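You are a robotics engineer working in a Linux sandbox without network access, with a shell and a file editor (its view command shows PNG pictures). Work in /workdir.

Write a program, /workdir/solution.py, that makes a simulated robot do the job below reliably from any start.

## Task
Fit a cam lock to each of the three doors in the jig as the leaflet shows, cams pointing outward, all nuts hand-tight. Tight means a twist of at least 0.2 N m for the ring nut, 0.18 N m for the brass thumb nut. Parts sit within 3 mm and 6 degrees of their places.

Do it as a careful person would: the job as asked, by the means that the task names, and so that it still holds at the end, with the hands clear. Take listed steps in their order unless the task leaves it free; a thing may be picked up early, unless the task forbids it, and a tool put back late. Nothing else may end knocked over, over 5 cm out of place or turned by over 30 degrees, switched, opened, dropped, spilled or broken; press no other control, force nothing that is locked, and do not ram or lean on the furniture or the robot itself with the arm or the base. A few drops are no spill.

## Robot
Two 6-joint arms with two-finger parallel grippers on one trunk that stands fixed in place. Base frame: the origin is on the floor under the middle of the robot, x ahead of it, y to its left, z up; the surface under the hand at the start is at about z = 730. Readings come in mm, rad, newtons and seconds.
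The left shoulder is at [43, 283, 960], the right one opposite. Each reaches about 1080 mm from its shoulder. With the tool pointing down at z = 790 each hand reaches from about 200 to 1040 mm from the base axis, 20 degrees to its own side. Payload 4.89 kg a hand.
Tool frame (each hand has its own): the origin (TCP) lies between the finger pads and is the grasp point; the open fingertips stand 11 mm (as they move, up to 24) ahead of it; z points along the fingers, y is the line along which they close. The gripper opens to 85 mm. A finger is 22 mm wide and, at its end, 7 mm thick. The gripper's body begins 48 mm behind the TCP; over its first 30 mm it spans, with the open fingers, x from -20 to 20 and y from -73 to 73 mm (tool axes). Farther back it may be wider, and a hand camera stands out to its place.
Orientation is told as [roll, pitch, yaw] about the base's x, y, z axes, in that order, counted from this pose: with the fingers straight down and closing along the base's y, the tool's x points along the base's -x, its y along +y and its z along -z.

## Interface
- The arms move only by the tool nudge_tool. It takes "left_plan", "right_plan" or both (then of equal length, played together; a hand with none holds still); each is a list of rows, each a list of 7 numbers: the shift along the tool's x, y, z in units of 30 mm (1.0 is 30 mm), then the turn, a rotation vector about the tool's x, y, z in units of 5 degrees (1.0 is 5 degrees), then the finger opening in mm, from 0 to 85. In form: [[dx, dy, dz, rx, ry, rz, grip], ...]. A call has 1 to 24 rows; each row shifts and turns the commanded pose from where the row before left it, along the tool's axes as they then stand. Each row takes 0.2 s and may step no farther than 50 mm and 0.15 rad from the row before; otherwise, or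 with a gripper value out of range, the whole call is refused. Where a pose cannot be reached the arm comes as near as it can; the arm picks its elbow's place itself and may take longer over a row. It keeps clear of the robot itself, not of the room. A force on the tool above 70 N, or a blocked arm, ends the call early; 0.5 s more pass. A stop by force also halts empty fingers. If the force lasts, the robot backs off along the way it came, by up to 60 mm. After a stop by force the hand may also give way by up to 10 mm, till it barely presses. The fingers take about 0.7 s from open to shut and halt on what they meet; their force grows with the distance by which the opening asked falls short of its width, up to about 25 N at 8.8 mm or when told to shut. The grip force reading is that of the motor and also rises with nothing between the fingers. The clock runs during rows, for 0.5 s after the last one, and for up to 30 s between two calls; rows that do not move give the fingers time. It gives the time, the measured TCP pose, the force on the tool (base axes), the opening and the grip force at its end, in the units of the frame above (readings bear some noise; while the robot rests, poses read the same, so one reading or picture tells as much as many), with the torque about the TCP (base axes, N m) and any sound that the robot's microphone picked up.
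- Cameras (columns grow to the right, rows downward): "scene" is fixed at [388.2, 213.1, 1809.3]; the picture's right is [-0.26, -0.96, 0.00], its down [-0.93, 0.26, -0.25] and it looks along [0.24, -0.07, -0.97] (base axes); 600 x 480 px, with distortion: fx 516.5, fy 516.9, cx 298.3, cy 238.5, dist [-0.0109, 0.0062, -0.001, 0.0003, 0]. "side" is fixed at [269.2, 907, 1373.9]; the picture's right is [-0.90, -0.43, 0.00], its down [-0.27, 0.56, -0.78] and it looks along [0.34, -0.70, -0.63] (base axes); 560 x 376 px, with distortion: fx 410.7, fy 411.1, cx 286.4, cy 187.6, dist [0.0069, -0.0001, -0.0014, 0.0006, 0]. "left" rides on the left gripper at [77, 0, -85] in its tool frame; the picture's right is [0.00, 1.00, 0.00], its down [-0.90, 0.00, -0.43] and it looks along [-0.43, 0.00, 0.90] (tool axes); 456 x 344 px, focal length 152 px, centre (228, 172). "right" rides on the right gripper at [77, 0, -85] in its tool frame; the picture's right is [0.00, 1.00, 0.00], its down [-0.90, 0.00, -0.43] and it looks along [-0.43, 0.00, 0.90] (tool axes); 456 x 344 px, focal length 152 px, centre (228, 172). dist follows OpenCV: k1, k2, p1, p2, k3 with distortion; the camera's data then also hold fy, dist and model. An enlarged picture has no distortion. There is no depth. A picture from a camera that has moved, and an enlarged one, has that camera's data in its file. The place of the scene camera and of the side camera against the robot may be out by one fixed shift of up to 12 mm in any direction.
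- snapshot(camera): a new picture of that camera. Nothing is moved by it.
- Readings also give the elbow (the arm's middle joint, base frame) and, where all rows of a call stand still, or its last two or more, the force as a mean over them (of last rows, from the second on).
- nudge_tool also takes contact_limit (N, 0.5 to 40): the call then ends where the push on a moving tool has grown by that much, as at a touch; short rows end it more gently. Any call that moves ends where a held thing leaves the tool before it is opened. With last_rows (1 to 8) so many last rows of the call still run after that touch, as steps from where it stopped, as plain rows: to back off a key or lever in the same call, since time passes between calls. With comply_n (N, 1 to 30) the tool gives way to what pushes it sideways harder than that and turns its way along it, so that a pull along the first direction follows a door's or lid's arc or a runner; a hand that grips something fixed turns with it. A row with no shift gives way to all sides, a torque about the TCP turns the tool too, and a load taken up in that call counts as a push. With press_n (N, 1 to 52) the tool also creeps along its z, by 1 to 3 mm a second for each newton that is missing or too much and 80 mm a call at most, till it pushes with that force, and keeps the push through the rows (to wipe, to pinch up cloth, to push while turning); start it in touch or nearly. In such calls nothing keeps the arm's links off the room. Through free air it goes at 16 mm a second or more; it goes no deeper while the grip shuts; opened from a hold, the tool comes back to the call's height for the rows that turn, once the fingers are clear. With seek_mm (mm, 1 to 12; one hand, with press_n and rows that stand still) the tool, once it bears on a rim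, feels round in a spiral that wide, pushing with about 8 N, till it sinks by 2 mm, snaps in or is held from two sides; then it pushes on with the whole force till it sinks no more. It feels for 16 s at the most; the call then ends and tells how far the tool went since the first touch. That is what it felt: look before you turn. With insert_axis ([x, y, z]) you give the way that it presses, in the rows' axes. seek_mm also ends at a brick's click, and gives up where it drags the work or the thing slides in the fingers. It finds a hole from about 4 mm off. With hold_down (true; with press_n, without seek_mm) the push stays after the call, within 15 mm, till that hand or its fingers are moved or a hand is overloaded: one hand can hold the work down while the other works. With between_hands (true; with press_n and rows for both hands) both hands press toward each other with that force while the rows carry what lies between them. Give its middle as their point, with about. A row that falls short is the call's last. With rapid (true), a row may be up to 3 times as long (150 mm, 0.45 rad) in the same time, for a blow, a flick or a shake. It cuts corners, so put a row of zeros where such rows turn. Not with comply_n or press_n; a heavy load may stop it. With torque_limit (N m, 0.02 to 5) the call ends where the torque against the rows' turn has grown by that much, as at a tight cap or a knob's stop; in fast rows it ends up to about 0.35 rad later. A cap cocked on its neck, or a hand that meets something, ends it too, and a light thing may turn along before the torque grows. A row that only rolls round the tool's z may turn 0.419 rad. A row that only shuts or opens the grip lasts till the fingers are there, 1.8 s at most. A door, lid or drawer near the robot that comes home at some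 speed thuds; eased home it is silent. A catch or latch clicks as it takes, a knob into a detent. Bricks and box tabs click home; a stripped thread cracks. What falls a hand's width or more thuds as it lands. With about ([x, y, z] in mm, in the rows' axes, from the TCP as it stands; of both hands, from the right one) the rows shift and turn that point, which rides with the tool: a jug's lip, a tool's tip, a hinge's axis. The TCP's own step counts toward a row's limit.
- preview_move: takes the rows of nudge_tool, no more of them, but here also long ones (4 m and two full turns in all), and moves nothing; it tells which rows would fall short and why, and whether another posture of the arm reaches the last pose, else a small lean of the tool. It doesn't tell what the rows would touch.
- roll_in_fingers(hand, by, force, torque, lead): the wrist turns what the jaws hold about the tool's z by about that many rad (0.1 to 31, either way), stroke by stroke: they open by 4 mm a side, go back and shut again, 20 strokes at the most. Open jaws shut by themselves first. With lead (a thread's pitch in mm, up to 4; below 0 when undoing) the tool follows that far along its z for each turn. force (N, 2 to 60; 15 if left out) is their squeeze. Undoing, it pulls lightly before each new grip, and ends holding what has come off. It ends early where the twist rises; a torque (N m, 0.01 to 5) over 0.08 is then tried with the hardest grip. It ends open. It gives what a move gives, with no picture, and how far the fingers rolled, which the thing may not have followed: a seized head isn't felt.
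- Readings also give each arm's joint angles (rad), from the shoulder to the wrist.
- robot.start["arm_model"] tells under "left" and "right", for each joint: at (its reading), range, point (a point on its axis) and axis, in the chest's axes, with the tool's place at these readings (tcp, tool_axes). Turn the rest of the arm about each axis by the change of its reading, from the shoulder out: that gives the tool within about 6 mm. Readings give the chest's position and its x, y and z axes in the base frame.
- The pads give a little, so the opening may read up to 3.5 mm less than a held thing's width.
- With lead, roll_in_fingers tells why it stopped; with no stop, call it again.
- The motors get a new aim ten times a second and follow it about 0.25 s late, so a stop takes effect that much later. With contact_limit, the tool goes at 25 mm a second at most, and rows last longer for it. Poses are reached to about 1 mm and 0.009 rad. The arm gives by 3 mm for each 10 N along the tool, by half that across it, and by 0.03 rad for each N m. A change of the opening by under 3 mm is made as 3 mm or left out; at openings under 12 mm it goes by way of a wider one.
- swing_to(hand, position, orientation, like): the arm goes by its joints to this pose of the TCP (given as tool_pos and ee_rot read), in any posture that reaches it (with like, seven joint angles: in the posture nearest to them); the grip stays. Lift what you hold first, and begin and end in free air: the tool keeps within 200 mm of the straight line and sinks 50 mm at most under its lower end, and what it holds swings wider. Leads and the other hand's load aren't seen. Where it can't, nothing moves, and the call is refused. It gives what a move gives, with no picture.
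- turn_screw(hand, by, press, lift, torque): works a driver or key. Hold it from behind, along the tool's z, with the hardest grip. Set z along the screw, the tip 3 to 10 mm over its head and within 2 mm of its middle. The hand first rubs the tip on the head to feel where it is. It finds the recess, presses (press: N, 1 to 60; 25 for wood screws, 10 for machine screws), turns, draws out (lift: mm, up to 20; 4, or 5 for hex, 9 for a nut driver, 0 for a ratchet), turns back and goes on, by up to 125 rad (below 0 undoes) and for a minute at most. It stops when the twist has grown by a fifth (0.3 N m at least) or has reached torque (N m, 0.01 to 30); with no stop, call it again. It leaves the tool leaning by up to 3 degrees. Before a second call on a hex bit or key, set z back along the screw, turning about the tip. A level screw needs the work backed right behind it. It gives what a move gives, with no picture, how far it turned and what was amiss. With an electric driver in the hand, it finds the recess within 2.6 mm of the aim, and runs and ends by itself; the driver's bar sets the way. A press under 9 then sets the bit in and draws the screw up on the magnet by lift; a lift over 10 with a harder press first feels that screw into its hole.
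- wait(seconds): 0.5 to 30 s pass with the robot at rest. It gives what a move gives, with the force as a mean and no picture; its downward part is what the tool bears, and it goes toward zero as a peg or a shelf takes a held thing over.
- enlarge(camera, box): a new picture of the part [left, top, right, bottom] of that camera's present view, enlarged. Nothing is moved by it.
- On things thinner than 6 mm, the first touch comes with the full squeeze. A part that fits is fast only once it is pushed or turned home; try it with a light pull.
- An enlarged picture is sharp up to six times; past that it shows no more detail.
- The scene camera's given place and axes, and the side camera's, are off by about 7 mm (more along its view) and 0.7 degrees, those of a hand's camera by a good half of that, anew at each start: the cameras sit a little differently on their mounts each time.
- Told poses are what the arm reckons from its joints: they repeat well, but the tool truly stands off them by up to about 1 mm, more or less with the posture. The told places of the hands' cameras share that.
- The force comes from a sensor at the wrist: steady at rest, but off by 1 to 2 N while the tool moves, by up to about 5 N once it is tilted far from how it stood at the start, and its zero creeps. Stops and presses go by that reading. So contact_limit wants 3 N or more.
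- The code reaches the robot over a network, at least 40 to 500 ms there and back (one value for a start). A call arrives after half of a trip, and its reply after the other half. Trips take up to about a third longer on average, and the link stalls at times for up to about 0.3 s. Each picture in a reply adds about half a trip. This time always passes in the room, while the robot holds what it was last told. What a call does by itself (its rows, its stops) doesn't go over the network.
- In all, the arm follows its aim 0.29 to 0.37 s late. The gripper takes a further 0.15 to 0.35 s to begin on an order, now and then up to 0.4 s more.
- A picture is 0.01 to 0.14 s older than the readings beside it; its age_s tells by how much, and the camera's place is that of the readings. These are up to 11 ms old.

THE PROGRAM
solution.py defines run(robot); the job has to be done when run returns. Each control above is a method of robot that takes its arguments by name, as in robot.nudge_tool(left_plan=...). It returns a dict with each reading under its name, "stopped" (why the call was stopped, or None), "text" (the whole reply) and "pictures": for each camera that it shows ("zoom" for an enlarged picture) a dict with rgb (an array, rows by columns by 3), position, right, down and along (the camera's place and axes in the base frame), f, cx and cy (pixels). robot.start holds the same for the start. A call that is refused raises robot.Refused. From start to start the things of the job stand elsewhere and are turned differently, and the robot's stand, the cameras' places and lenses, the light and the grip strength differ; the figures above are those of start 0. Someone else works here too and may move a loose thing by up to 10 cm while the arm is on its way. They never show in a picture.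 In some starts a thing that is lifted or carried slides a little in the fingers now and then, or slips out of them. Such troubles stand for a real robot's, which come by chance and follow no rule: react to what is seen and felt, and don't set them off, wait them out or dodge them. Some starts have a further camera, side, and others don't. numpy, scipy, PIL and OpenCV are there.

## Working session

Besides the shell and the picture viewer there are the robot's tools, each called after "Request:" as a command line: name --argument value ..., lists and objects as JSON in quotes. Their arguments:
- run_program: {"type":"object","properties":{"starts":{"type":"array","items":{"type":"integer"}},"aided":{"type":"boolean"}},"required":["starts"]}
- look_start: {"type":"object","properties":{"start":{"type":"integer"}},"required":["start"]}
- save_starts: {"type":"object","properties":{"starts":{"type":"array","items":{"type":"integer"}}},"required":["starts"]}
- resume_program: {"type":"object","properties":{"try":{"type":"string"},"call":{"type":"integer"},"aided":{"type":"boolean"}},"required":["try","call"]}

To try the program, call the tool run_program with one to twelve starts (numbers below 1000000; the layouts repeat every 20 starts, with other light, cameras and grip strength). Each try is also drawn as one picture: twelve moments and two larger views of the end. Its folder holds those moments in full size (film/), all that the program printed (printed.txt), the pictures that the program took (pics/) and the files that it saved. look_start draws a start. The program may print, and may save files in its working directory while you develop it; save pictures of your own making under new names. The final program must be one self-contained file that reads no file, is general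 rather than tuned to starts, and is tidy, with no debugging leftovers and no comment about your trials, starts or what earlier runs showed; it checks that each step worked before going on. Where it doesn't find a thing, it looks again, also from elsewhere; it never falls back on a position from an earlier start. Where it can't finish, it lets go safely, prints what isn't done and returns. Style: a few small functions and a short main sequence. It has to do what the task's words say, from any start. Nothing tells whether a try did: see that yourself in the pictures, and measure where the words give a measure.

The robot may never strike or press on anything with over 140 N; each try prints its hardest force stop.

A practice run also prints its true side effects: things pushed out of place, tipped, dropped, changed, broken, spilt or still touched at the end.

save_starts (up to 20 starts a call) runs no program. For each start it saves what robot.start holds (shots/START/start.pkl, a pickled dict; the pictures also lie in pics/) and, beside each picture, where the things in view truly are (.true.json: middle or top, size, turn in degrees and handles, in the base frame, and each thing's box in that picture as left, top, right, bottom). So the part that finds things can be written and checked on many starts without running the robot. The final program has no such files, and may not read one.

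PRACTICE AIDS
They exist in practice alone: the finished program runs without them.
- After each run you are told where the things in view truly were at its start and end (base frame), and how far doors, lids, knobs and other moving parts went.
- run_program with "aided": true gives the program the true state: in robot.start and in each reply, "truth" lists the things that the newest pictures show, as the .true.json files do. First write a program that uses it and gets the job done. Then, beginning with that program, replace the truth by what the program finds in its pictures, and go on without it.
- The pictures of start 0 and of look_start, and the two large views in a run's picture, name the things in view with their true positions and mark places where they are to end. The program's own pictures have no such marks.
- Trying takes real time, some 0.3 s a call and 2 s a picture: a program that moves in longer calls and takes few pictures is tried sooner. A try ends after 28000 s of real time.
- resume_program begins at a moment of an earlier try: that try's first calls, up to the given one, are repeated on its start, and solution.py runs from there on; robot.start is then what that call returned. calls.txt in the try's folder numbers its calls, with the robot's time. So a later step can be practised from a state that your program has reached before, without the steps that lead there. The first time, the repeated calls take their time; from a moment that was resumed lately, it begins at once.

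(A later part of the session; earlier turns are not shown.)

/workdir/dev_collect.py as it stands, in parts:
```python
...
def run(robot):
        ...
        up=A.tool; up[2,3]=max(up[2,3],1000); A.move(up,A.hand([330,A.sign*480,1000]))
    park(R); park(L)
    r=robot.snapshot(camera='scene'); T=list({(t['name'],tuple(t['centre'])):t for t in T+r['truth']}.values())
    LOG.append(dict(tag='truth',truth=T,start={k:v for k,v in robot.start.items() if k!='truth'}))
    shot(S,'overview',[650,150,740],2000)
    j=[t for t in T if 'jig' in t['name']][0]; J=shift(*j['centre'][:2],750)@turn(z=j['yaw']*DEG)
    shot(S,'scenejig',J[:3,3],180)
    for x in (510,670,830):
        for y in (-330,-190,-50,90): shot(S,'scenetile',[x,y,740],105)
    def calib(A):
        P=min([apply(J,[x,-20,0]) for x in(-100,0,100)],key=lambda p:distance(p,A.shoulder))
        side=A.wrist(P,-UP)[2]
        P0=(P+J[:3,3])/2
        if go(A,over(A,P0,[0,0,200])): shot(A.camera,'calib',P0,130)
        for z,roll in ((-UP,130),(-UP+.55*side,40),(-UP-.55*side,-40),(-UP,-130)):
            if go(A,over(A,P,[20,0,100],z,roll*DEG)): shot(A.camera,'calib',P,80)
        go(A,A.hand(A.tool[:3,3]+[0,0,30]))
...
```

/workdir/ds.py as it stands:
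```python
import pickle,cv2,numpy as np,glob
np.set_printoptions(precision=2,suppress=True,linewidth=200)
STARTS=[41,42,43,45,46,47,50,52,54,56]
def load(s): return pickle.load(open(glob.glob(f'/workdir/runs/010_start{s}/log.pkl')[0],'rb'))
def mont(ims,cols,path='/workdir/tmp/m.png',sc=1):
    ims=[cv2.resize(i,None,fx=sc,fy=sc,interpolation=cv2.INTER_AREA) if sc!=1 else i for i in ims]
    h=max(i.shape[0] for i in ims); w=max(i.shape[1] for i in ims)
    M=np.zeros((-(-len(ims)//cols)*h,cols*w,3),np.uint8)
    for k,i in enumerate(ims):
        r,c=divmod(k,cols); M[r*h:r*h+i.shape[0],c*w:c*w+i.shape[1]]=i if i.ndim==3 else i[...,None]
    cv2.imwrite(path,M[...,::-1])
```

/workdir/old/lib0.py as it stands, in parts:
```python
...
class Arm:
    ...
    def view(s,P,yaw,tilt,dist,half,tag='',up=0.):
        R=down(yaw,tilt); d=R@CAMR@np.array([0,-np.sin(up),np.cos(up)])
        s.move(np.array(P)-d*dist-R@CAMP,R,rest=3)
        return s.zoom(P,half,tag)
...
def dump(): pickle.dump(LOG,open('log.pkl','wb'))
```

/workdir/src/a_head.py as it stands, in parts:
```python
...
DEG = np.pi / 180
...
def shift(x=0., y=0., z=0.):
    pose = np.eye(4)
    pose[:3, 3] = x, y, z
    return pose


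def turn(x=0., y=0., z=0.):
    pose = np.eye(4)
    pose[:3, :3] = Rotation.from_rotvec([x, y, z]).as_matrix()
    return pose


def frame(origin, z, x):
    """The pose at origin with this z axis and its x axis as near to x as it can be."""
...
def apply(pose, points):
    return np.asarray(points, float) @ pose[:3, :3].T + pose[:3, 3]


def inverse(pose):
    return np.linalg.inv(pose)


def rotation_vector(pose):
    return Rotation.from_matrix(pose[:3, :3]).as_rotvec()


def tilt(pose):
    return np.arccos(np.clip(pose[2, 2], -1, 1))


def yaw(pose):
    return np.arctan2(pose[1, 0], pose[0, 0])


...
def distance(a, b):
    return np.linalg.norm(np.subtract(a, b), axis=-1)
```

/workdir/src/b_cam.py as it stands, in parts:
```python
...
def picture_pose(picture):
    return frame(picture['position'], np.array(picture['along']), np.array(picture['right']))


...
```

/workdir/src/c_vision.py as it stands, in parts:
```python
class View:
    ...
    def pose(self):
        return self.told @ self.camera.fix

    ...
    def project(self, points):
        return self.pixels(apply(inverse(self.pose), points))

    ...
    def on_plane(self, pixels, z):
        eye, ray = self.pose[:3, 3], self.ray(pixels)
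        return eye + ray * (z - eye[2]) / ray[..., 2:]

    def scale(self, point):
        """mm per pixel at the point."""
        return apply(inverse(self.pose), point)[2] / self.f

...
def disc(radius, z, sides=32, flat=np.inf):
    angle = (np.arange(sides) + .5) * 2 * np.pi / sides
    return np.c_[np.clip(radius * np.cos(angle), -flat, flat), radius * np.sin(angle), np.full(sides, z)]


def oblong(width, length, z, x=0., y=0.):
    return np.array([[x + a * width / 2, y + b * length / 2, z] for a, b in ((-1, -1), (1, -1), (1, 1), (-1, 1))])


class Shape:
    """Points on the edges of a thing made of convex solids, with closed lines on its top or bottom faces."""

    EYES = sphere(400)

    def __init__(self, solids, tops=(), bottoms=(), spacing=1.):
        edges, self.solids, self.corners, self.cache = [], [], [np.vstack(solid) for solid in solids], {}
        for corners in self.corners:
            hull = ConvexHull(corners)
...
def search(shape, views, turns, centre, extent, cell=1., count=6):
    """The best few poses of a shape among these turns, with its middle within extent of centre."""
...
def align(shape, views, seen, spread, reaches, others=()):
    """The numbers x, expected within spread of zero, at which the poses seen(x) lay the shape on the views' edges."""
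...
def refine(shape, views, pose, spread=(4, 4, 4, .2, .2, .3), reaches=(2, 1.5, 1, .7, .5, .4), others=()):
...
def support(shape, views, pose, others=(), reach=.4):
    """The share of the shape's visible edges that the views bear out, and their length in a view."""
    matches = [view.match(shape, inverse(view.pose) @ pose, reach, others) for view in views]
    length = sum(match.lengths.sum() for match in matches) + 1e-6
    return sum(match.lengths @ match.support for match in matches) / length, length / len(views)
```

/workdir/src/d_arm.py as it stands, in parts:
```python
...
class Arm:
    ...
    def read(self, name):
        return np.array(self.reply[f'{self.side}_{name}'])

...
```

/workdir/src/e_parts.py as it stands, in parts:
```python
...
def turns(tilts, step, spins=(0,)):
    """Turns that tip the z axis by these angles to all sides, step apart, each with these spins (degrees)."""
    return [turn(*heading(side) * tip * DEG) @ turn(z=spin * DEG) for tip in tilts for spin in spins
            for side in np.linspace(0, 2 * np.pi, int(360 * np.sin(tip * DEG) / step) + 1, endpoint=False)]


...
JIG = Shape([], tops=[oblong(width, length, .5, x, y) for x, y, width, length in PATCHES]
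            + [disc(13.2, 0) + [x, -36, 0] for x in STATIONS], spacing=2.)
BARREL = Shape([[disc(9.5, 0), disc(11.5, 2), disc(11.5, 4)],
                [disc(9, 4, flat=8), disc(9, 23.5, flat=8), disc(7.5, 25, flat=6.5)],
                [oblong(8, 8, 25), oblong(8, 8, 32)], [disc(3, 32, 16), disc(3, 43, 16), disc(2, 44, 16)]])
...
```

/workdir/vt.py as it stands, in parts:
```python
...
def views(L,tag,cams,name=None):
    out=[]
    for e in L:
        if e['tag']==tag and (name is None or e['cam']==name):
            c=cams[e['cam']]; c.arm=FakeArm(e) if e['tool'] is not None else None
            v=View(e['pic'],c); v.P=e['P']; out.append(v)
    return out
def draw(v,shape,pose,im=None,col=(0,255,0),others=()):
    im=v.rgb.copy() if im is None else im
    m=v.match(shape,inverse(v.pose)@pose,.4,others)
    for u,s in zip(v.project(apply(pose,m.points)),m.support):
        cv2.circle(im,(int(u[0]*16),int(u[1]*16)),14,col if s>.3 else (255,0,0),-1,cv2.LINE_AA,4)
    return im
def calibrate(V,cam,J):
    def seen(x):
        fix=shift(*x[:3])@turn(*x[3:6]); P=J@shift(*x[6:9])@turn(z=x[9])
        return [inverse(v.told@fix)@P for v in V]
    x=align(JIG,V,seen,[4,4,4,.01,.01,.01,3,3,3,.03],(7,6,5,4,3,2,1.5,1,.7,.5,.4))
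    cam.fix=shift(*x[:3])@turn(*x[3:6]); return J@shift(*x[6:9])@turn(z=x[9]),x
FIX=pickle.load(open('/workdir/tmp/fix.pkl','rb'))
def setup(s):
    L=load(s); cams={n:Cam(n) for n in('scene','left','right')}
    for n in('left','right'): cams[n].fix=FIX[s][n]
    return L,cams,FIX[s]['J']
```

View /workdir/tmp/m.png

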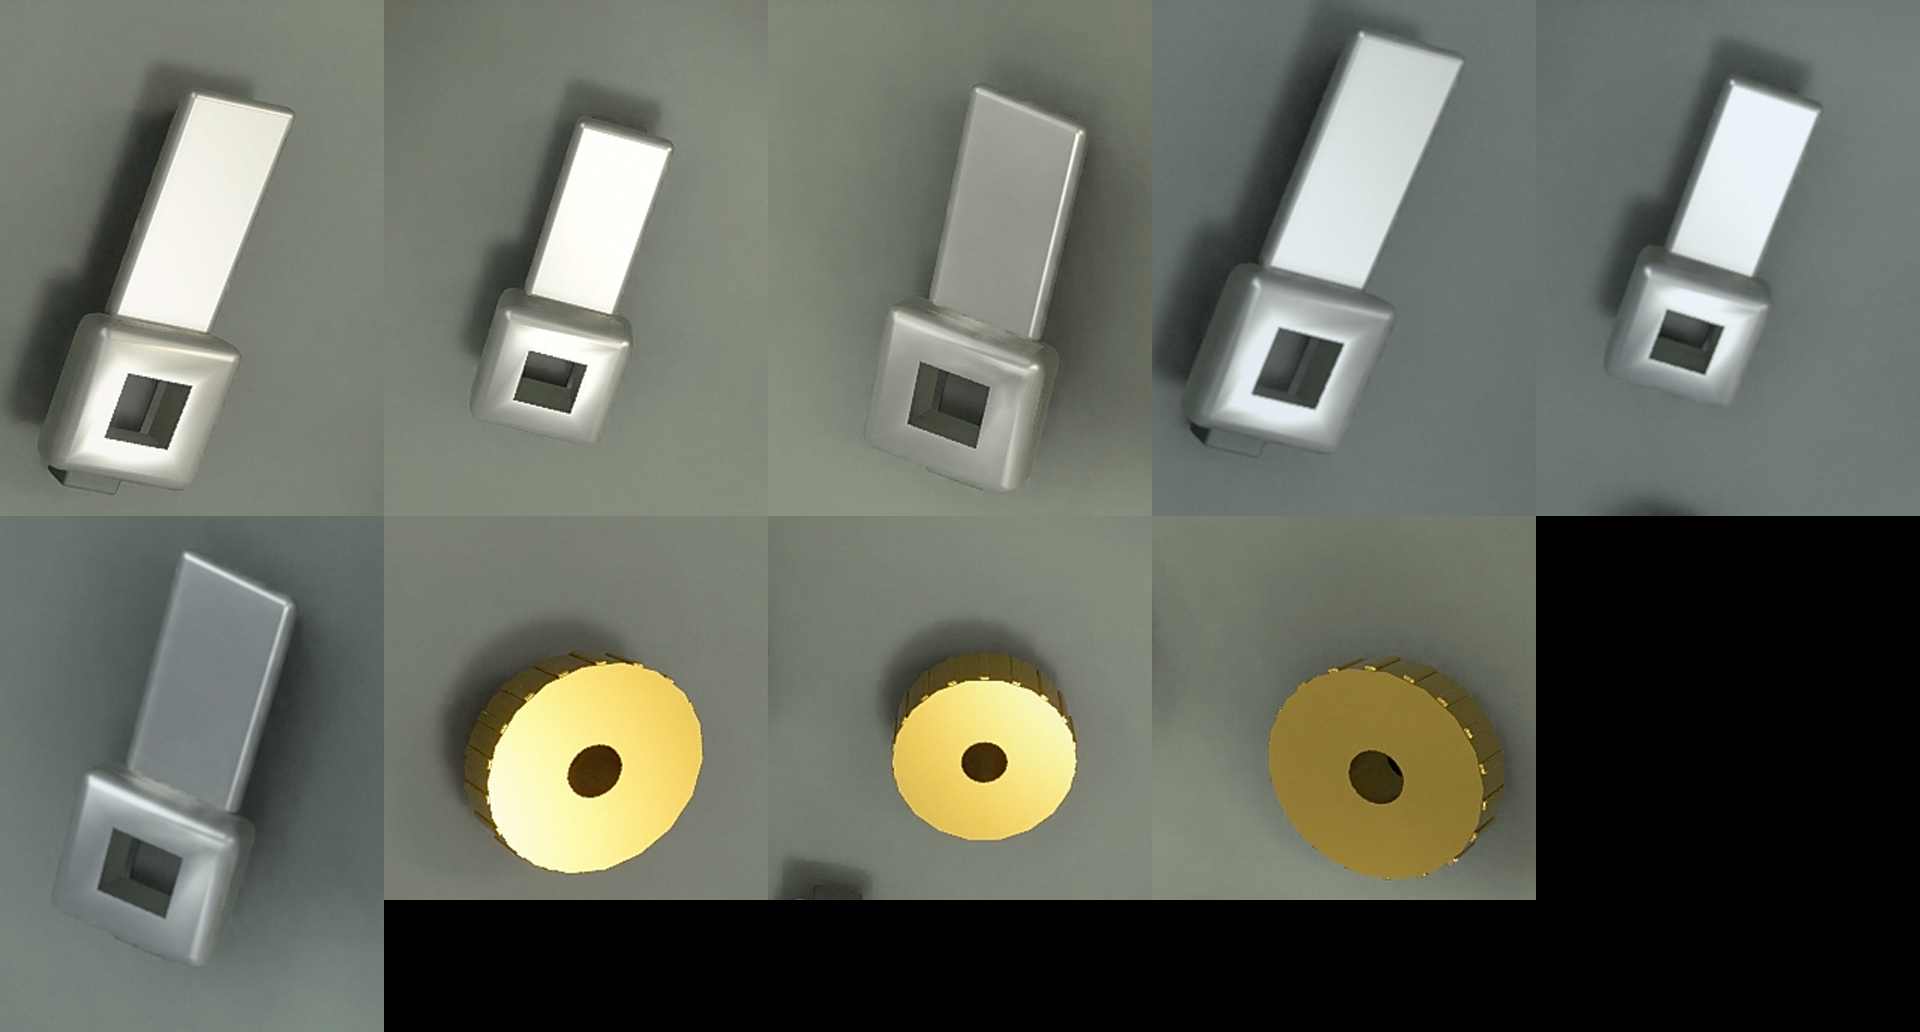

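```bash
cd /workdir && cat > t3.py <<'E'
from vt import *
def rounded(width,length,height,r,y=0.):
    ball=[disc(r*np.cos(a)+1e-3,r*np.sin(a),12) for a in np.linspace(-90,90,7)*DEG]
    return [c+np.vstack(ball) for z in(r,height-r) for c in oblong(width-2*r,length-2*r,z,y=y)]
def mk(name,p):
    if name=='cam': return Shape([rounded(p['hw'],p['hw'],8,p['hr']),rounded(p['tw'],p['tl']-8,p['th'],p['tr'],y=-(p['tl']+8)/2)],tops=[oblong(p['hole'],p['hole'],8),oblong(p['fw'],p['fl']-10,p['th']+.01,y=-(p['fl']+10)/2)],bottoms=[oblong(8.6,8.6,0)])
    if name=='thumb': return Shape([[disc(p['r0'],p['z0']),disc(p['r'],12)]],tops=[disc(p['h'],12,16)])
    if name=='ring': return Shape([[disc(p['r'],p['z0'],6),disc(p['r'],9,6)]],tops=[disc(p['h'],9)])
    if name=='barrel': return Shape([[disc(p['f0'],0),disc(p['f'],p['fz']),disc(p['f'],p['ft'])],[disc(p['b'],p['ft'],flat=p['bf']),disc(p['b'],p['bz'],flat=p['bf']),disc(p['c'],25,flat=p['cf'])],[oblong(p['s'],p['s'],25),oblong(p['s'],p['s'],p['sz'])],[disc(p['t'],p['sz'],16),disc(p['t'],p['tz'],16),disc(p['t1'],44,16)]])
P={'cam':dict(hw=20,hr=2,tw=14,tl=38,th=3,tr=1,hole=8.6,fw=12,fl=37),'thumb':dict(r0=13,z0=0,r=13,h=3.3),'ring':dict(r=15.01,z0=0,h=9.4),
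   'barrel':dict(f0=9.5,f=11.5,fz=2,ft=4,b=9,bf=8,bz=23.5,c=7.5,cf=6.5,s=8,sz=32,t=3,tz=43,t1=2)}
name=sys.argv[1]; p=P[name]; shape=mk(name,p); Dt=[]
T={'barrel':turns([0],8,range(0,180,15))+turns([35,52,67,83,98],9),'ring':turns([0,15,30,45],15,range(0,60,12)),'thumb':turns([0,15,30,45,60],15),'cam':turns([0],8,range(0,360,6))}[name]
sp=(4,4,4,.003,.003,.3) if name=='cam' else (4,4,4,.2,.2,.3)
for s in (41,43,47,52,56):
    L,cams,J=setup(s)
    for k,t in enumerate(sorted(L[0]['truth'],key=lambda t:t['centre'][1])):
        V=views(L,'close %d %s'%(k,t['name']),cams)
        if V and name in t['name']:
            best=max([refine(shape,V,q,sp) for q in search(shape,V,T,V[0].P,(8,8,10))],key=lambda q:support(shape,V,q)[0])
            if name=='barrel': best=max([refine(shape,V,best@turn(z=a*DEG),reaches=(1,.7,.5,.4)) for a in range(0,180,30)],key=lambda p:support(shape,V,p)[0])
            if support(shape,V,best)[0]>.25: Dt.append([V,best])
def total(shape): return np.mean([support(shape,V,q,reach=.35)[0] for V,q in Dt])
for it,st in enumerate((.6,.3,.3,.15,.1)):
    for k in p:
        c=[p[k]+d*st for d in(-2,-1,0,1,2)]; c=[v for v in c if v>.2 or k=='z0']
        sc=[]
        for v in c:
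            try: sc.append(total(mk(name,{**p,k:v})))
            except Exception: sc.append(0)
        p[k]=round(c[int(np.argmax(sc))],2)
    shape=mk(name,p)
    for d in Dt: d[1]=refine(shape,d[0],d[1],sp,reaches=(1,.7,.5,.4))
    if it in(0,4): print(name,len(Dt),round(total(shape),3),p,flush=True)
if name=='cam': print('z',np.array([q[2,3] for V,q in Dt])); mont([draw(v,shape,q)[:,56:400] for V,q in Dt[::4] for v in V],6,sc=.9)
E
(python3 t3.py cam; python3 t3.py thumb; python3 t3.py ring) & python3 t3.py barrel; wait
```

```text
cam 15 0.57 {'hw': 20.0, 'hr': 2.0, 'tw': 13.4, 'tl': 37.4, 'th': 3.0, 'tr': 1.6, 'hole': 8.6, 'fw': 12.0, 'fl': 37.0}
barrel 14 0.471 {'f0': 8.9, 'f': 11.5, 'fz': 2.0, 'ft': 4.0, 'b': 9.0, 'bf': 8.0, 'bz': 23.5, 'c': 7.5, 'cf': 6.5, 's': 7.4, 'sz': 32.0, 't': 3.0, 'tz': 42.4, 't1': 2.0}
cam 15 0.592 {'hw': 20.0, 'hr': 2.15, 'tw': 13.6, 'tl': 37.4, 'th': 3.0, 'tr': 1.6, 'hole': 8.6, 'fw': 12.3, 'fl': 37.15}
z [745.22 744.81 745.12 745.11 744.77 744.99 744.98 744.92 744.59 744.72 744.31 744.09 744.92 745.38 744.47]
thumb 15 0.571 {'r0': 11.8, 'z0': 0.0, 'r': 13.0, 'h': 3.3}
thumb 15 0.58 {'r0': 12.05, 'z0': 0.5, 'r': 13.0, 'h': 3.3}
ring 15 0.606 {'r': 15.01, 'z0': 0.0, 'h': 9.4}
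ring 15 0.61 {'r': 15.01, 'z0': 0.0, 'h': 9.5}
barrel 14 0.472 {'f0': 8.9, 'f': 11.5, 'fz': 2.0, 'ft': 4.0, 'b': 9.0, 'bf': 8.1, 'bz': 23.5, 'c': 7.5, 'cf': 6.5, 's': 7.4, 'sz': 31.85, 't': 2.9, 'tz': 42.55, 't1': 2.0}
```

View /workdir/tmp/m.png

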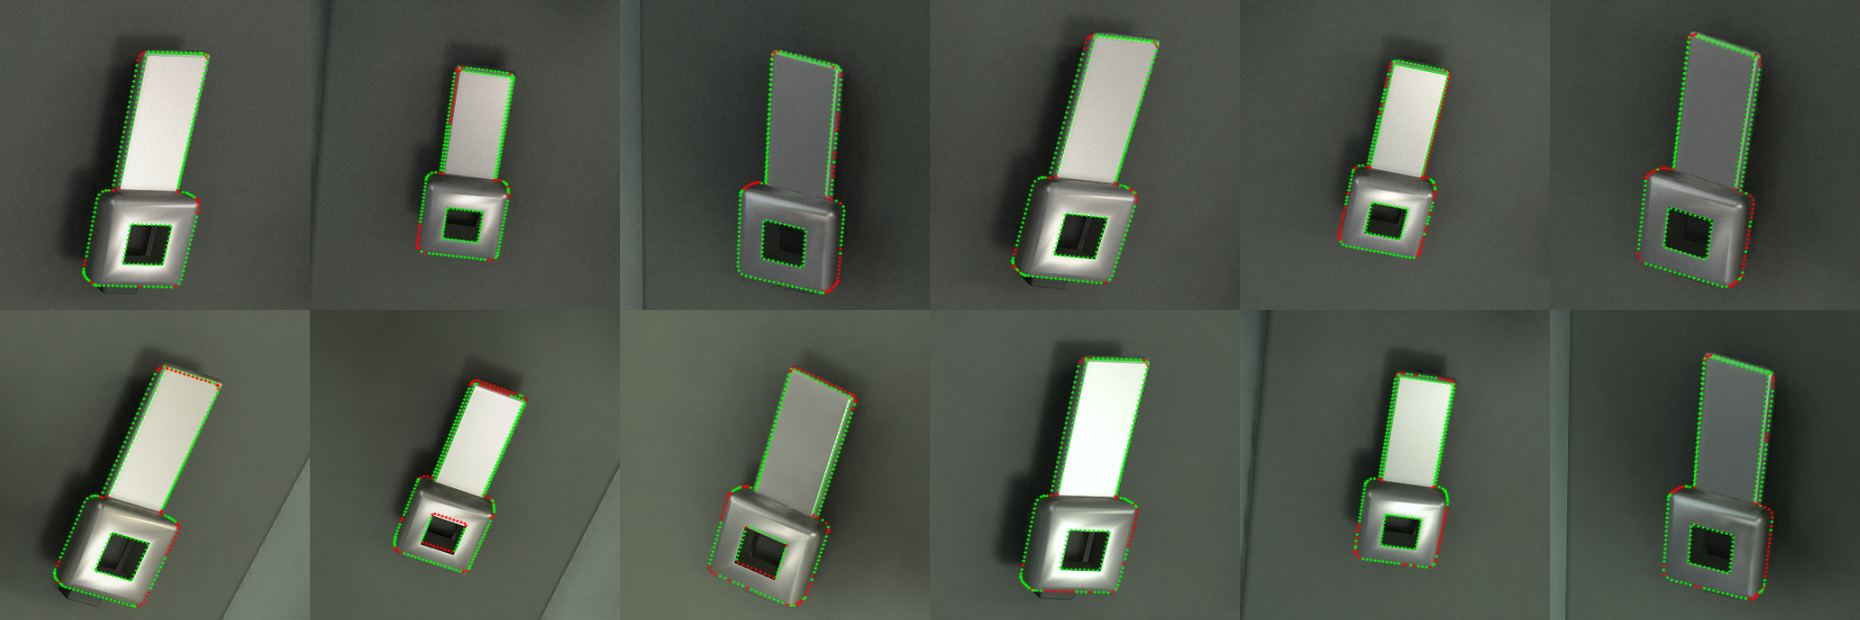

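```bash
cd /workdir && python3 - <<'E'
import re
s=open('src/e_parts.py').read()
a=s.index('BARREL ='); b=s.index('DOOR =')
s=s[:a]+'''BARREL = Shape([[disc(9, 0), disc(11.5, 2), disc(11.5, 4)],
                [disc(9, 4, flat=8), disc(9, 23.5, flat=8), disc(7.5, 25, flat=6.5)],
                [oblong(7.5, 7.5, 25), oblong(7.5, 7.5, 32)], [disc(2.9, 32, 16), disc(2.9, 42.5, 16), disc(2, 44, 16)]])
RING = Shape([[disc(15, 0, 6), disc(15, 9, 6)]], tops=[disc(9.45, 9)], bottoms=[disc(9.45, 0)])
THUMB = Shape([[disc(12.2, 0), disc(13, 12)]], tops=[disc(3.3, 12, 16)], bottoms=[disc(3.3, 0, 16)])
CAM = Shape([rounded(20, 20, 8, 2.1), rounded(13.7, 30, 3, 1.4, y=-22.6)],
            tops=[oblong(8.6, 8.6, 8), oblong(12.2, 27, 3.01, y=-23.6)], bottoms=[oblong(8.6, 8.6, 0)])
'''+s[b:]
open('src/e_parts.py','w').write(s)
s=open('src/c_vision.py').read()
s=s.replace('''class Shape:''','''def rounded(width, length, height, radius, y=0.):
    ball = np.vstack([disc(radius * np.cos(a) + .001, radius * np.sin(a), 12) for a in np.linspace(-90, 90, 7) * DEG])
    return [corner + ball for z in (radius, height - radius)
            for corner in oblong(width - 2 * radius, length - 2 * radius, z, y=y)]


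class Shape:''')
open('src/c_vision.py','w').write(s)
E
cat > t4.py <<'E'
from vt import *
T=turns([0],15,range(0,60,12))
for s in STARTS:
    L,cams,J=setup(s)
    E=[e for e in L if e.get('cam')=='right']; M=np.array([inverse(e['tool'])@picture_pose(e['pic']) for e in E]); m=M.mean(0); m=frame(m[:3,3],m[:3,2],m[:3,0])
    dm=np.array([np.r_[(inverse(m)@x)[:3,3],rotation_vector(inverse(m)@x)/DEG] for x in M])
    out={}
    for mode in('pic','tool','avg'):
        def told(e):
            a,b=picture_pose(e['pic']),e['tool']@m
            if mode=='avg': c=(a+b)/2; return frame(c[:3,3],c[:3,2],c[:3,0])
            return a if mode=='pic' else b
        def vs(tag):
            V=views(L,tag,cams,'right')
            for v,e in zip(V,[e for e in E if e['tag']==tag]): v.told=told(e)
            return V
        calibrate(vs('calib'),cams['right'],J); res=[]
        for k,t in enumerate(sorted(L[0]['truth'],key=lambda t:t['centre'][1])):
            if t['tilt']==0 and('ring' in t['name'] or 'thumb' in t['name']):
                V=vs('close %d %s'%(k,t['name'])); sh=RING if 'ring' in t['name'] else THUMB
                if len(V)<3: continue
                q=refine(sh,V,search(sh,V,T,V[0].P,(8,8,8))[0],(4,4,4,.002,.002,.3))
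                res+=[(refine(sh,[v],q,(4,4,.01,.002,.002,.3))[:3,3]-q[:3,3])[:2] for v in V]
        out[mode]=np.sqrt((np.array(res)**2).mean(0))
    print(s,'pic-tool sd',dm.std(0),out,'age',round(np.mean([e['pic']['age_s'] for e in E]),2))
E
python3 t4.py
```

```text
41 pic-tool sd [0.22 0.21 0.15 0.04 0.03 0.04] {'pic': array([0.1 , 0.07]), 'tool': array([0.2 , 0.11]), 'avg': array([0.11, 0.08])} age 0.04
42 pic-tool sd [0.22 0.22 0.19 0.05 0.04 0.04] {'pic': array([0.12, 0.05]), 'tool': array([0.11, 0.15]), 'avg': array([0.09, 0.05])} age 0.04
43 pic-tool sd [0.23 0.21 0.17 0.04 0.04 0.04] {'pic': array([0.22, 0.11]), 'tool': array([0.1 , 0.04]), 'avg': array([0.13, 0.04])} age 0.03
45 pic-tool sd [0.23 0.22 0.18 0.04 0.03 0.04] {'pic': array([0.24, 0.18]), 'tool': array([0.46, 0.3 ]), 'avg': array([0.36, 0.24])} age 0.03
46 pic-tool sd [0.18 0.18 0.15 0.04 0.04 0.04] {'pic': array([0.29, 0.16]), 'tool': array([0.18, 0.1 ]), 'avg': array([0.2 , 0.12])} age 0.09
47 pic-tool sd [0.2  0.25 0.14 0.04 0.03 0.03] {'pic': array([0.23, 0.25]), 'tool': array([0.28, 0.19]), 'avg': array([0.24, 0.15])} age 0.1
50 pic-tool sd [0.26 0.2  0.18 0.04 0.04 0.04] {'pic': array([0.2 , 0.14]), 'tool': array([0.15, 0.08]), 'avg': array([0.08, 0.03])} age 0.13
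52 pic-tool sd [0.25 0.21 0.18 0.05 0.04 0.03] {'pic': array([0.15, 0.06]), 'tool': array([0.33, 0.19]), 'avg': array([0.11, 0.08])} age 0.04
54 pic-tool sd [0.17 0.21 0.16 0.04 0.04 0.04] {'pic': array([0.32, 0.23]), 'tool': array([0.36, 0.23]), 'avg': array([0.3 , 0.18])} age 0.1
56 pic-tool sd [0.19 0.21 0.19 0.04 0.04 0.04] {'pic': array([0.18, 0.11]), 'tool': array([0.23, 0.2 ]), 'avg': array([0.1 , 0.07])} age 0.03
```

```bash
cd /workdir && python3 - <<'E'
from vt import *
ims=[]
for s in STARTS:
    L,cams,J=setup(s); v=views(L,'overview',cams)[0]
    X,Y=np.meshgrid(np.arange(800,-500,-3.),np.arange(1250,300,-3.))
    u=v.project(np.stack([Y,X,X*0+730],-1)).astype(np.float32)
    im=cv2.remap(v.rgb,u[...,0],u[...,1],cv2.INTER_LINEAR)
    for x in range(400,1201,100): cv2.line(im,(0,int((1250-x)/3)),(8,int((1250-x)/3)),(255,0,0))
    for y in range(-400,801,100): cv2.line(im,(int((800-y)/3),0),(int((800-y)/3),8 if y else 20),(255,0,0))
    ims.append(im)
for s in (0,5):
    ims.append(cv2.resize(cv2.imread(glob.glob(f'shots/{s}/pics/*side.png')[0])[...,::-1],None,fx=.77,fy=.77) if glob.glob(f'shots/{s}/pics/*side.png') else ims[0]*0)
mont(ims,4)
E
```

```text
(no output)
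```

View /workdir/tmp/m.png

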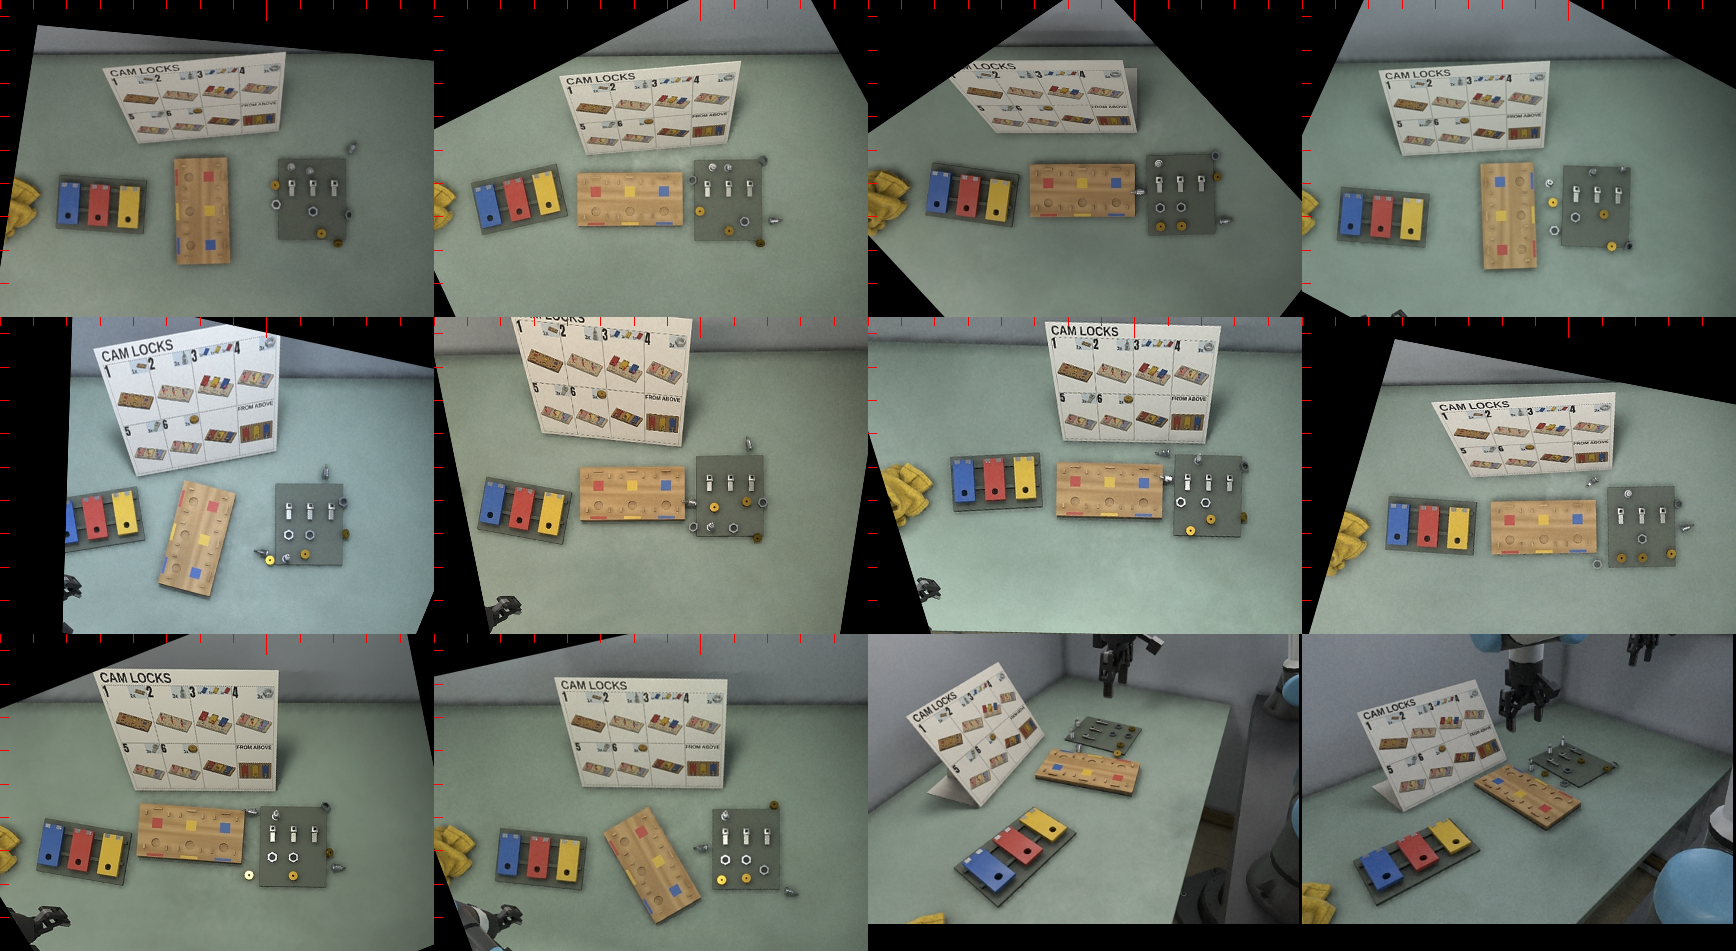

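```bash
cd /workdir && cat > t5.py <<'E'
from vt import *
def colour_blobs(view, z):
    hue, saturation, value = cv2.split(cv2.cvtColor(cv2.GaussianBlur(view.rgb,(0,0),.7).astype(np.float32)/255, cv2.COLOR_RGB2HSV))
    return hue,saturation,value
LE=lambda H:Shape([],tops=[oblong(420,H,0,y=H/2)],spacing=6)
ims=[]
for s in STARTS:
    L,cams,J=setup(s); v=views(L,'overview',cams)[0]; vj=views(L,'scenejig',cams)[0]
    t0=time.time()
    p=search(JIG,[vj],turns([0],1,range(0,360,2)),J[:3,3]+[10,5,0],(30,30,0),2.,1)[0]; p=refine(JIG,[vj],p,(5,5,.01,.001,.001,.1),(4,3,2,1))
    x=align(JIG,[vj],lambda x:[inverse(vj.told@shift(*vj.told[:3,:3].T@(p-J)[:3,3])@shift(*x[:3])@turn(*x[3:]))@J],[9,9,9,.012,.012,.012],(5,4,3,2,1,.7))
    cams['scene'].fix=shift(*vj.told[:3,:3].T@(p-J)[:3,3])@shift(*x[:3])@turn(*x[3:]); FIX[s]['scene']=cams['scene'].fix
    h,sa,va=colour_blobs(vj,750); u=vj.project(apply(J,[[-100,22,0],[0,22,0],[100,22,0],[0,-10,0],[50,40,0],[0,110,-20]])).astype(int).clip(0,470)
    print(s,(p-J)[:3,3],round(support(JIG,[vj],J)[0],2),'hue',h[u[:,1],u[:,0]].round(),'sat',sa[u[:,1],u[:,0]],end=' ')
    sh=LE(297)
    c=search(sh,[v],[turn(z=a*DEG)@turn(x=b*DEG) for a in range(-114,-65,2) for b in(45,50,55,60)],J[:3,3]*[1,1,0]+[270,0,850],(110,110,0),5.,4)
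    c=[shift(*(q[:3,3]-v.pose[:3,3])*((730-q[2,3])/(q[2,3]-v.pose[2,3])))@q for q in c]
    def fitl(q):
        def pl(x): return shift(x[0],x[1],0)@shift(*q[:3,3])@turn(z=x[2])@shift(*-q[:3,3])@q@turn(x=x[3])
        return pl(align(sh,[v],lambda x:[inverse(v.pose)@pl(x)],[30,30,.1,.2],(25,20,15,10,8,6,4)))
    q=max(map(fitl,c),key=lambda q:support(sh,[v],q,reach=4)[0]); print(q[:3,3].round(),round(yaw(q)/DEG),round(tilt(q)/DEG,1),np.array(support(sh,[v],q,reach=4)),round(time.time()-t0,1))
    ims.append(draw(v,sh,q))
pickle.dump(FIX,open('tmp/fix.pkl','wb'))
mont(ims,5,sc=.62)
E
python3 t5.py
```

```text
41 [-8.46 -1.54 -0.26] 0.23 hue [ 31.  32.  31.  32.  32. 114.] sat [0.46 0.49 0.43 0.48 0.44 0.09] [828. 177. 730.] -85 58.2 [   0.82 1274.83] 0.2
42 [ 2.22  3.94 -0.25] 0.14 hue [  6.  45. 220.  36.  34.  95.] sat [0.57 0.61 0.46 0.44 0.43 0.11] [807. 137. 730.] -86 58.2 [   0.73 1284.58] 0.2
43 [13.87 -7.15 -0.24] 0.07 hue [34. 32. 33. 33. 32. 68.] sat [0.46 0.48 0.47 0.44 0.46 0.15] [872. 191. 730.] -90 58.2 [   0.77 1121.11] 0.2
45 [-26.78  12.47  -0.25] 0.06 hue [ 38.  39.  39.  38. 219. 140.] sat [0.41 0.4  0.38 0.4  0.51 0.11] [770. 302. 730.] -86 57.3 [   0.77 1309.2 ] 0.2
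46 [16.16  7.67 -0.27] 0.06 hue [ 36.  36.  34.  37.  34. 190.] sat [0.27 0.29 0.32 0.31 0.34 0.13] [828. 190. 730.] -81 54.1 [   0.71 1269.76] 0.2
47 [-0.92 -5.08 -0.27] 0.28 hue [  6.  43. 220.  33.  34.  85.] sat [0.6  0.64 0.45 0.49 0.44 0.12] [885. 264. 730.] -96 60.9 [   0.71 1114.13] 0.2
50 [ 9.28 14.82 -0.22] 0.22 hue [ 36.  35.  35.  32.  36. 136.] sat [0.39 0.41 0.41 0.4  0.41 0.1 ] [881.  21. 730.] -90 57.5 [   0.74 1387.53] 0.2
52 [ 5.36 13.38 -0.25] 0.16 hue [ 36.  34.  35.  35.  36. 131.] sat [0.39 0.42 0.41 0.42 0.4  0.07] [788.  98. 730.] -87 58.7 [   0.71 1279.24] 0.2
54 [ 1.23  6.4  -0.26] 0.22 hue [ 22.  36.  36.  35.  36. 102.] sat [0.52 0.49 0.45 0.48 0.46 0.13] [780. 197. 730.] -91 58.7 [   0.85 1326.15] 0.2
56 [-7.72 -2.82 -0.25] 0.22 hue [ 33.  36.  25.  35.  35. 109.] sat [0.46 0.48 0.15 0.46 0.43 0.13] [783. 139. 730.] -91 58.5 [   0.83 1364.45] 0.2
```

View /workdir/tmp/m.png

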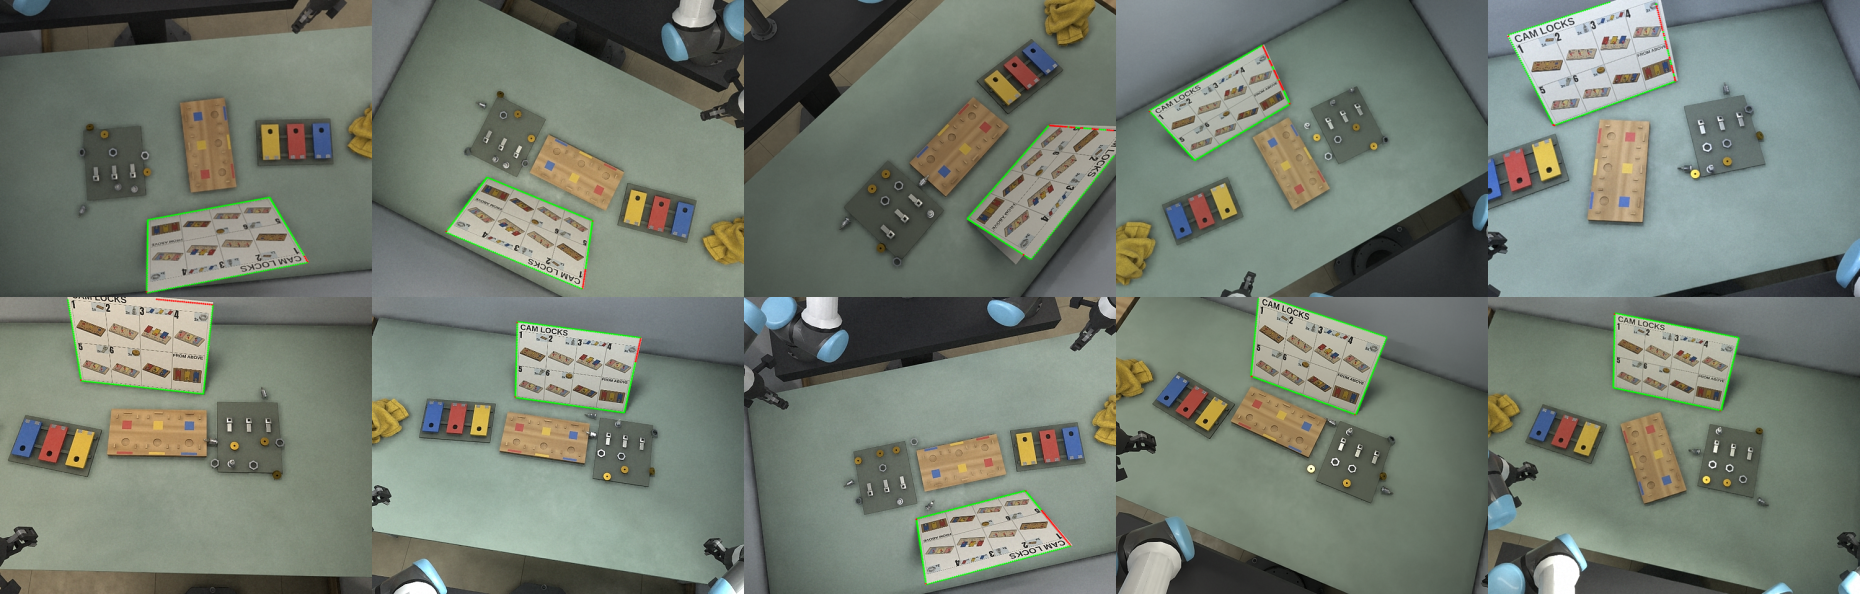

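```bash
cd /workdir && sed -i 's/(p-J)\[:3,3\])@shift/(J-p)[:3,3])@shift/g' t5.py && python3 t5.py | cut -c1-150 && cat > t6.py <<'E'
from vt import *
K={'barrel':(BARREL,turns([0],8,range(0,180,30))+turns([35,52,67,83,98],9),180),'ring':(RING,turns([0,15,30,45],15,range(0,60,12)),60),
   'thumb':(THUMB,turns([0,15,30,45,60],15),360),'cam':(CAM,turns([0],8,range(0,360,6)),360)}
def spots(view,scale):
    size=np.sqrt(np.abs(view.edges)); sharp=np.maximum(size-.7*cv2.GaussianBlur(size,(0,0),2.5)-view.floor/4,0); strength=sharp/(sharp+view.floor/2)
    bl=lambda a:cv2.GaussianBlur(a.astype(np.float32),(0,0),7/scale)
    ang=np.angle(view.edges)
    c=(bl(strength)-np.hypot(bl(strength*np.cos(ang)),bl(strength*np.sin(ang))))/scale
    pk=np.argwhere((c==ndimage.maximum_filter(c,int(16/scale)))&(c>.02))
    return pk[:,::-1],c[pk[:,0],pk[:,1]],c
ims=[]
for s in map(int,sys.argv[1:]):
    L,cams,J=setup(s); cams['scene'].fix=FIX[s]['scene']; T=[t for t in L[0]['truth'] if 'door' not in t['name']]; C=np.array([t['centre'] for t in T]); best={}; false=[]
    for v in views(L,'scenetile',cams):
        pk,val,c=spots(v,v.scale(v.P)); im=v.rgb.copy()
        for u,a in zip(pk,val):
            P=v.on_plane(u,746)
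            if np.abs(P-v.P)[0]>90 or np.abs(P-v.P)[1]>80: continue
            if (np.abs(apply(inverse(J),P)[:2])<[150,73]).all(): continue
            d=distance(v.project(C),u)*v.scale(P); k=d.argmin()
            cv2.circle(im,tuple(map(int,u)),12,(255,0,0),2); cv2.putText(im,'%.2f'%a,tuple(map(int,u)),0,.8,(255,255,0),2)
            if d[k]<22:
                if k not in best or best[k][0]>d[k]: best[k]=(d[k],a)
            else: false.append(a)
        ims.append(im)
    print(s,' '.join('%s:%s'%(t['name'].split()[-2 if 'nut' in t['name'] else -1][0],'%d/%.2f'%best[k] if k in best else 'MISS') for k,t in enumerate(T)),'false',np.sort(false)[::-1][:8],len(false))
mont(ims[:12],4,sc=.6)
E
python3 t6.py 50 41 42 43 45 46 47 52 54 56
```

```text
41 [-8.46 -1.54 -0.26] 0.68 hue [  6.  44. 219.  31.  33. 113.] sat [0.59 0.65 0.56 0.47 0.43 0.08] [847. 178. 730.] -85 58.3 [   0.76 1277.12] 0.3
42 [ 2.22  3.94 -0.25] 0.1 hue [ 36.  35.  34.  41.  35. 102.] sat [0.43 0.42 0.33 0.55 0.45 0.12] [799. 131. 730.] -85 57.8 [   0.69 1286.27] 0.2
43 [13.87 -7.15 -0.24] 0.72 hue [  5.  45. 221.  32.  34. 106.] sat [0.6  0.67 0.53 0.48 0.44 0.12] [839. 211. 730.] -90 58.8 [   0.82 1104.85] 0.2
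45 [-26.78  12.47  -0.25] 0.71 hue [  5.  48. 219.  38.  38. 140.] sat [0.54 0.6  0.5  0.42 0.37 0.12] [824. 273. 730.] -87 57.8 [   0.8  1308.12] 0.4
46 [16.16  7.67 -0.27] 0.69 hue [359.  48. 221.  34.  35. 183.] sat [0.45 0.5  0.55 0.34 0.29 0.13] [792. 180. 730.] -79 56.1 [   0.73 1255.47] 0.3
47 [-0.92 -5.08 -0.27] 0.69 hue [  6.  43. 219.  32.  33.  85.] sat [0.59 0.64 0.46 0.49 0.45 0.11] [885. 273. 730.] -96 61.7 [   0.7 1132.9] 0.3
50 [ 9.28 14.82 -0.22] 0.7 hue [  4.  46. 221.  34.  36. 141.] sat [0.54 0.59 0.49 0.43 0.4  0.11] [867.  -9. 730.] -90 57.4 [   0.75 1387.71] 0.2
52 [ 5.36 13.38 -0.25] 0.67 hue [  5.  45. 220.  34.  33. 115.] sat [0.55 0.61 0.51 0.45 0.38 0.07] [777.  65. 730.] -88 58.7 [   0.71 1279.54] 0.3
54 [ 1.23  6.4  -0.26] 0.73 hue [  7.  46. 219.  35.  37.  99.] sat [0.6  0.64 0.47 0.48 0.45 0.13] [780. 177. 730.] -91 56.8 [   0.77 1348.71] 0.3
56 [-7.72 -2.82 -0.25] 0.66 hue [  7.  46. 219.  35.  38. 110.] sat [0.56 0.61 0.49 0.46 0.42 0.14] [798. 147. 730.] -91 57.5 [   0.76 1368.9 ] 0.2
50 b:4/0.57 c:12/0.69 b:12/0.59 c:12/0.65 b:15/0.52 c:11/0.65 r:4/0.54 t:4/0.41 r:5/0.51 t:4/0.39 r:8/0.49 t:9/0.40 false [0.69 0.68 0.68 0.68 0.67 0.64 0.64 0.62] 22
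41 b:1/0.69 c:17/0.65 b:2/0.62 c:18/0.65 b:6/0.65 c:18/0.61 r:4/0.50 t:3/0.42 r:2/0.41 t:2/0.40 r:9/0.40 t:7/0.41 false [0.58 0.57 0.52 0.51 0.47 0.45 0.42 0.42] 23
42 b:16/0.74 c:1/0.70 b:17/0.69 c:3/0.68 b:19/0.57 c:4/0.71 r:6/0.44 t:17/0.40 r:6/0.42 t:15/0.39 r:6/0.34 t:15/0.40 false [0.65 0.61 0.6  0.6  0.57 0.53 0.52 0.52] 43
43 b:0/0.90 c:15/0.70 b:2/0.66 c:16/0.70 b:10/0.86 c:16/0.71 r:2/0.41 t:2/0.42 r:3/0.45 t:3/0.42 r:7/0.55 t:5/0.43 false [0.57 0.57 0.55 0.51 0.49 0.49 0.48 0.46] 23
45 b:4/0.81 c:13/0.74 b:7/0.72 c:12/0.73 b:11/0.69 c:10/0.76 r:3/0.50 t:2/0.45 r:3/0.55 t:2/0.43 r:5/0.65 t:3/0.46 false [0.7  0.68 0.65 0.53 0.52 0.48 0.39 0.37] 13
46 b:6/0.64 c:14/0.67 b:15/0.62 c:14/0.61 b:8/0.54 c:12/0.60 r:5/0.51 t:17/0.48 r:5/0.49 t:3/0.42 r:9/0.52 t:8/0.48 false [0.69 0.66 0.63 0.58 0.57 0.55 0.5  0.46] 16
47 b:1/0.59 c:13/0.68 b:5/0.54 c:13/0.64 b:9/0.60 c:11/0.61 r:7/0.48 t:5/0.37 r:4/0.43 t:4/0.39 r:5/0.51 t:6/0.34 false [0.7  0.65 0.62 0.4  0.3  0.22 0.16 0.15] 9
52 b:9/0.53 c:11/0.64 b:2/0.78 c:10/0.63 b:15/0.59 c:9/0.63 r:3/0.40 t:2/0.38 r:2/0.36 t:2/0.37 r:8/0.27 t:2/0.40 false [0.67 0.63 0.6  0.6  0.6  0.59 0.59 0.58] 50
54 b:10/0.65 c:12/0.94 b:7/0.77 c:10/0.87 b:13/0.87 c:8/0.89 r:5/0.58 t:3/0.43 r:5/0.57 t:2/0.45 r:8/0.73 t:7/0.58 false [0.87 0.84 0.83 0.82 0.81 0.8  0.78 0.76] 29
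56 b:9/0.73 c:12/0.81 b:10/0.63 c:11/0.76 b:14/0.56 c:11/0.73 r:3/0.52 t:3/0.42 r:3/0.50 t:3/0.42 r:3/0.50 t:5/0.40 false [0.74 0.74 0.74 0.73 0.72 0.69 0.67 0.66] 25
```

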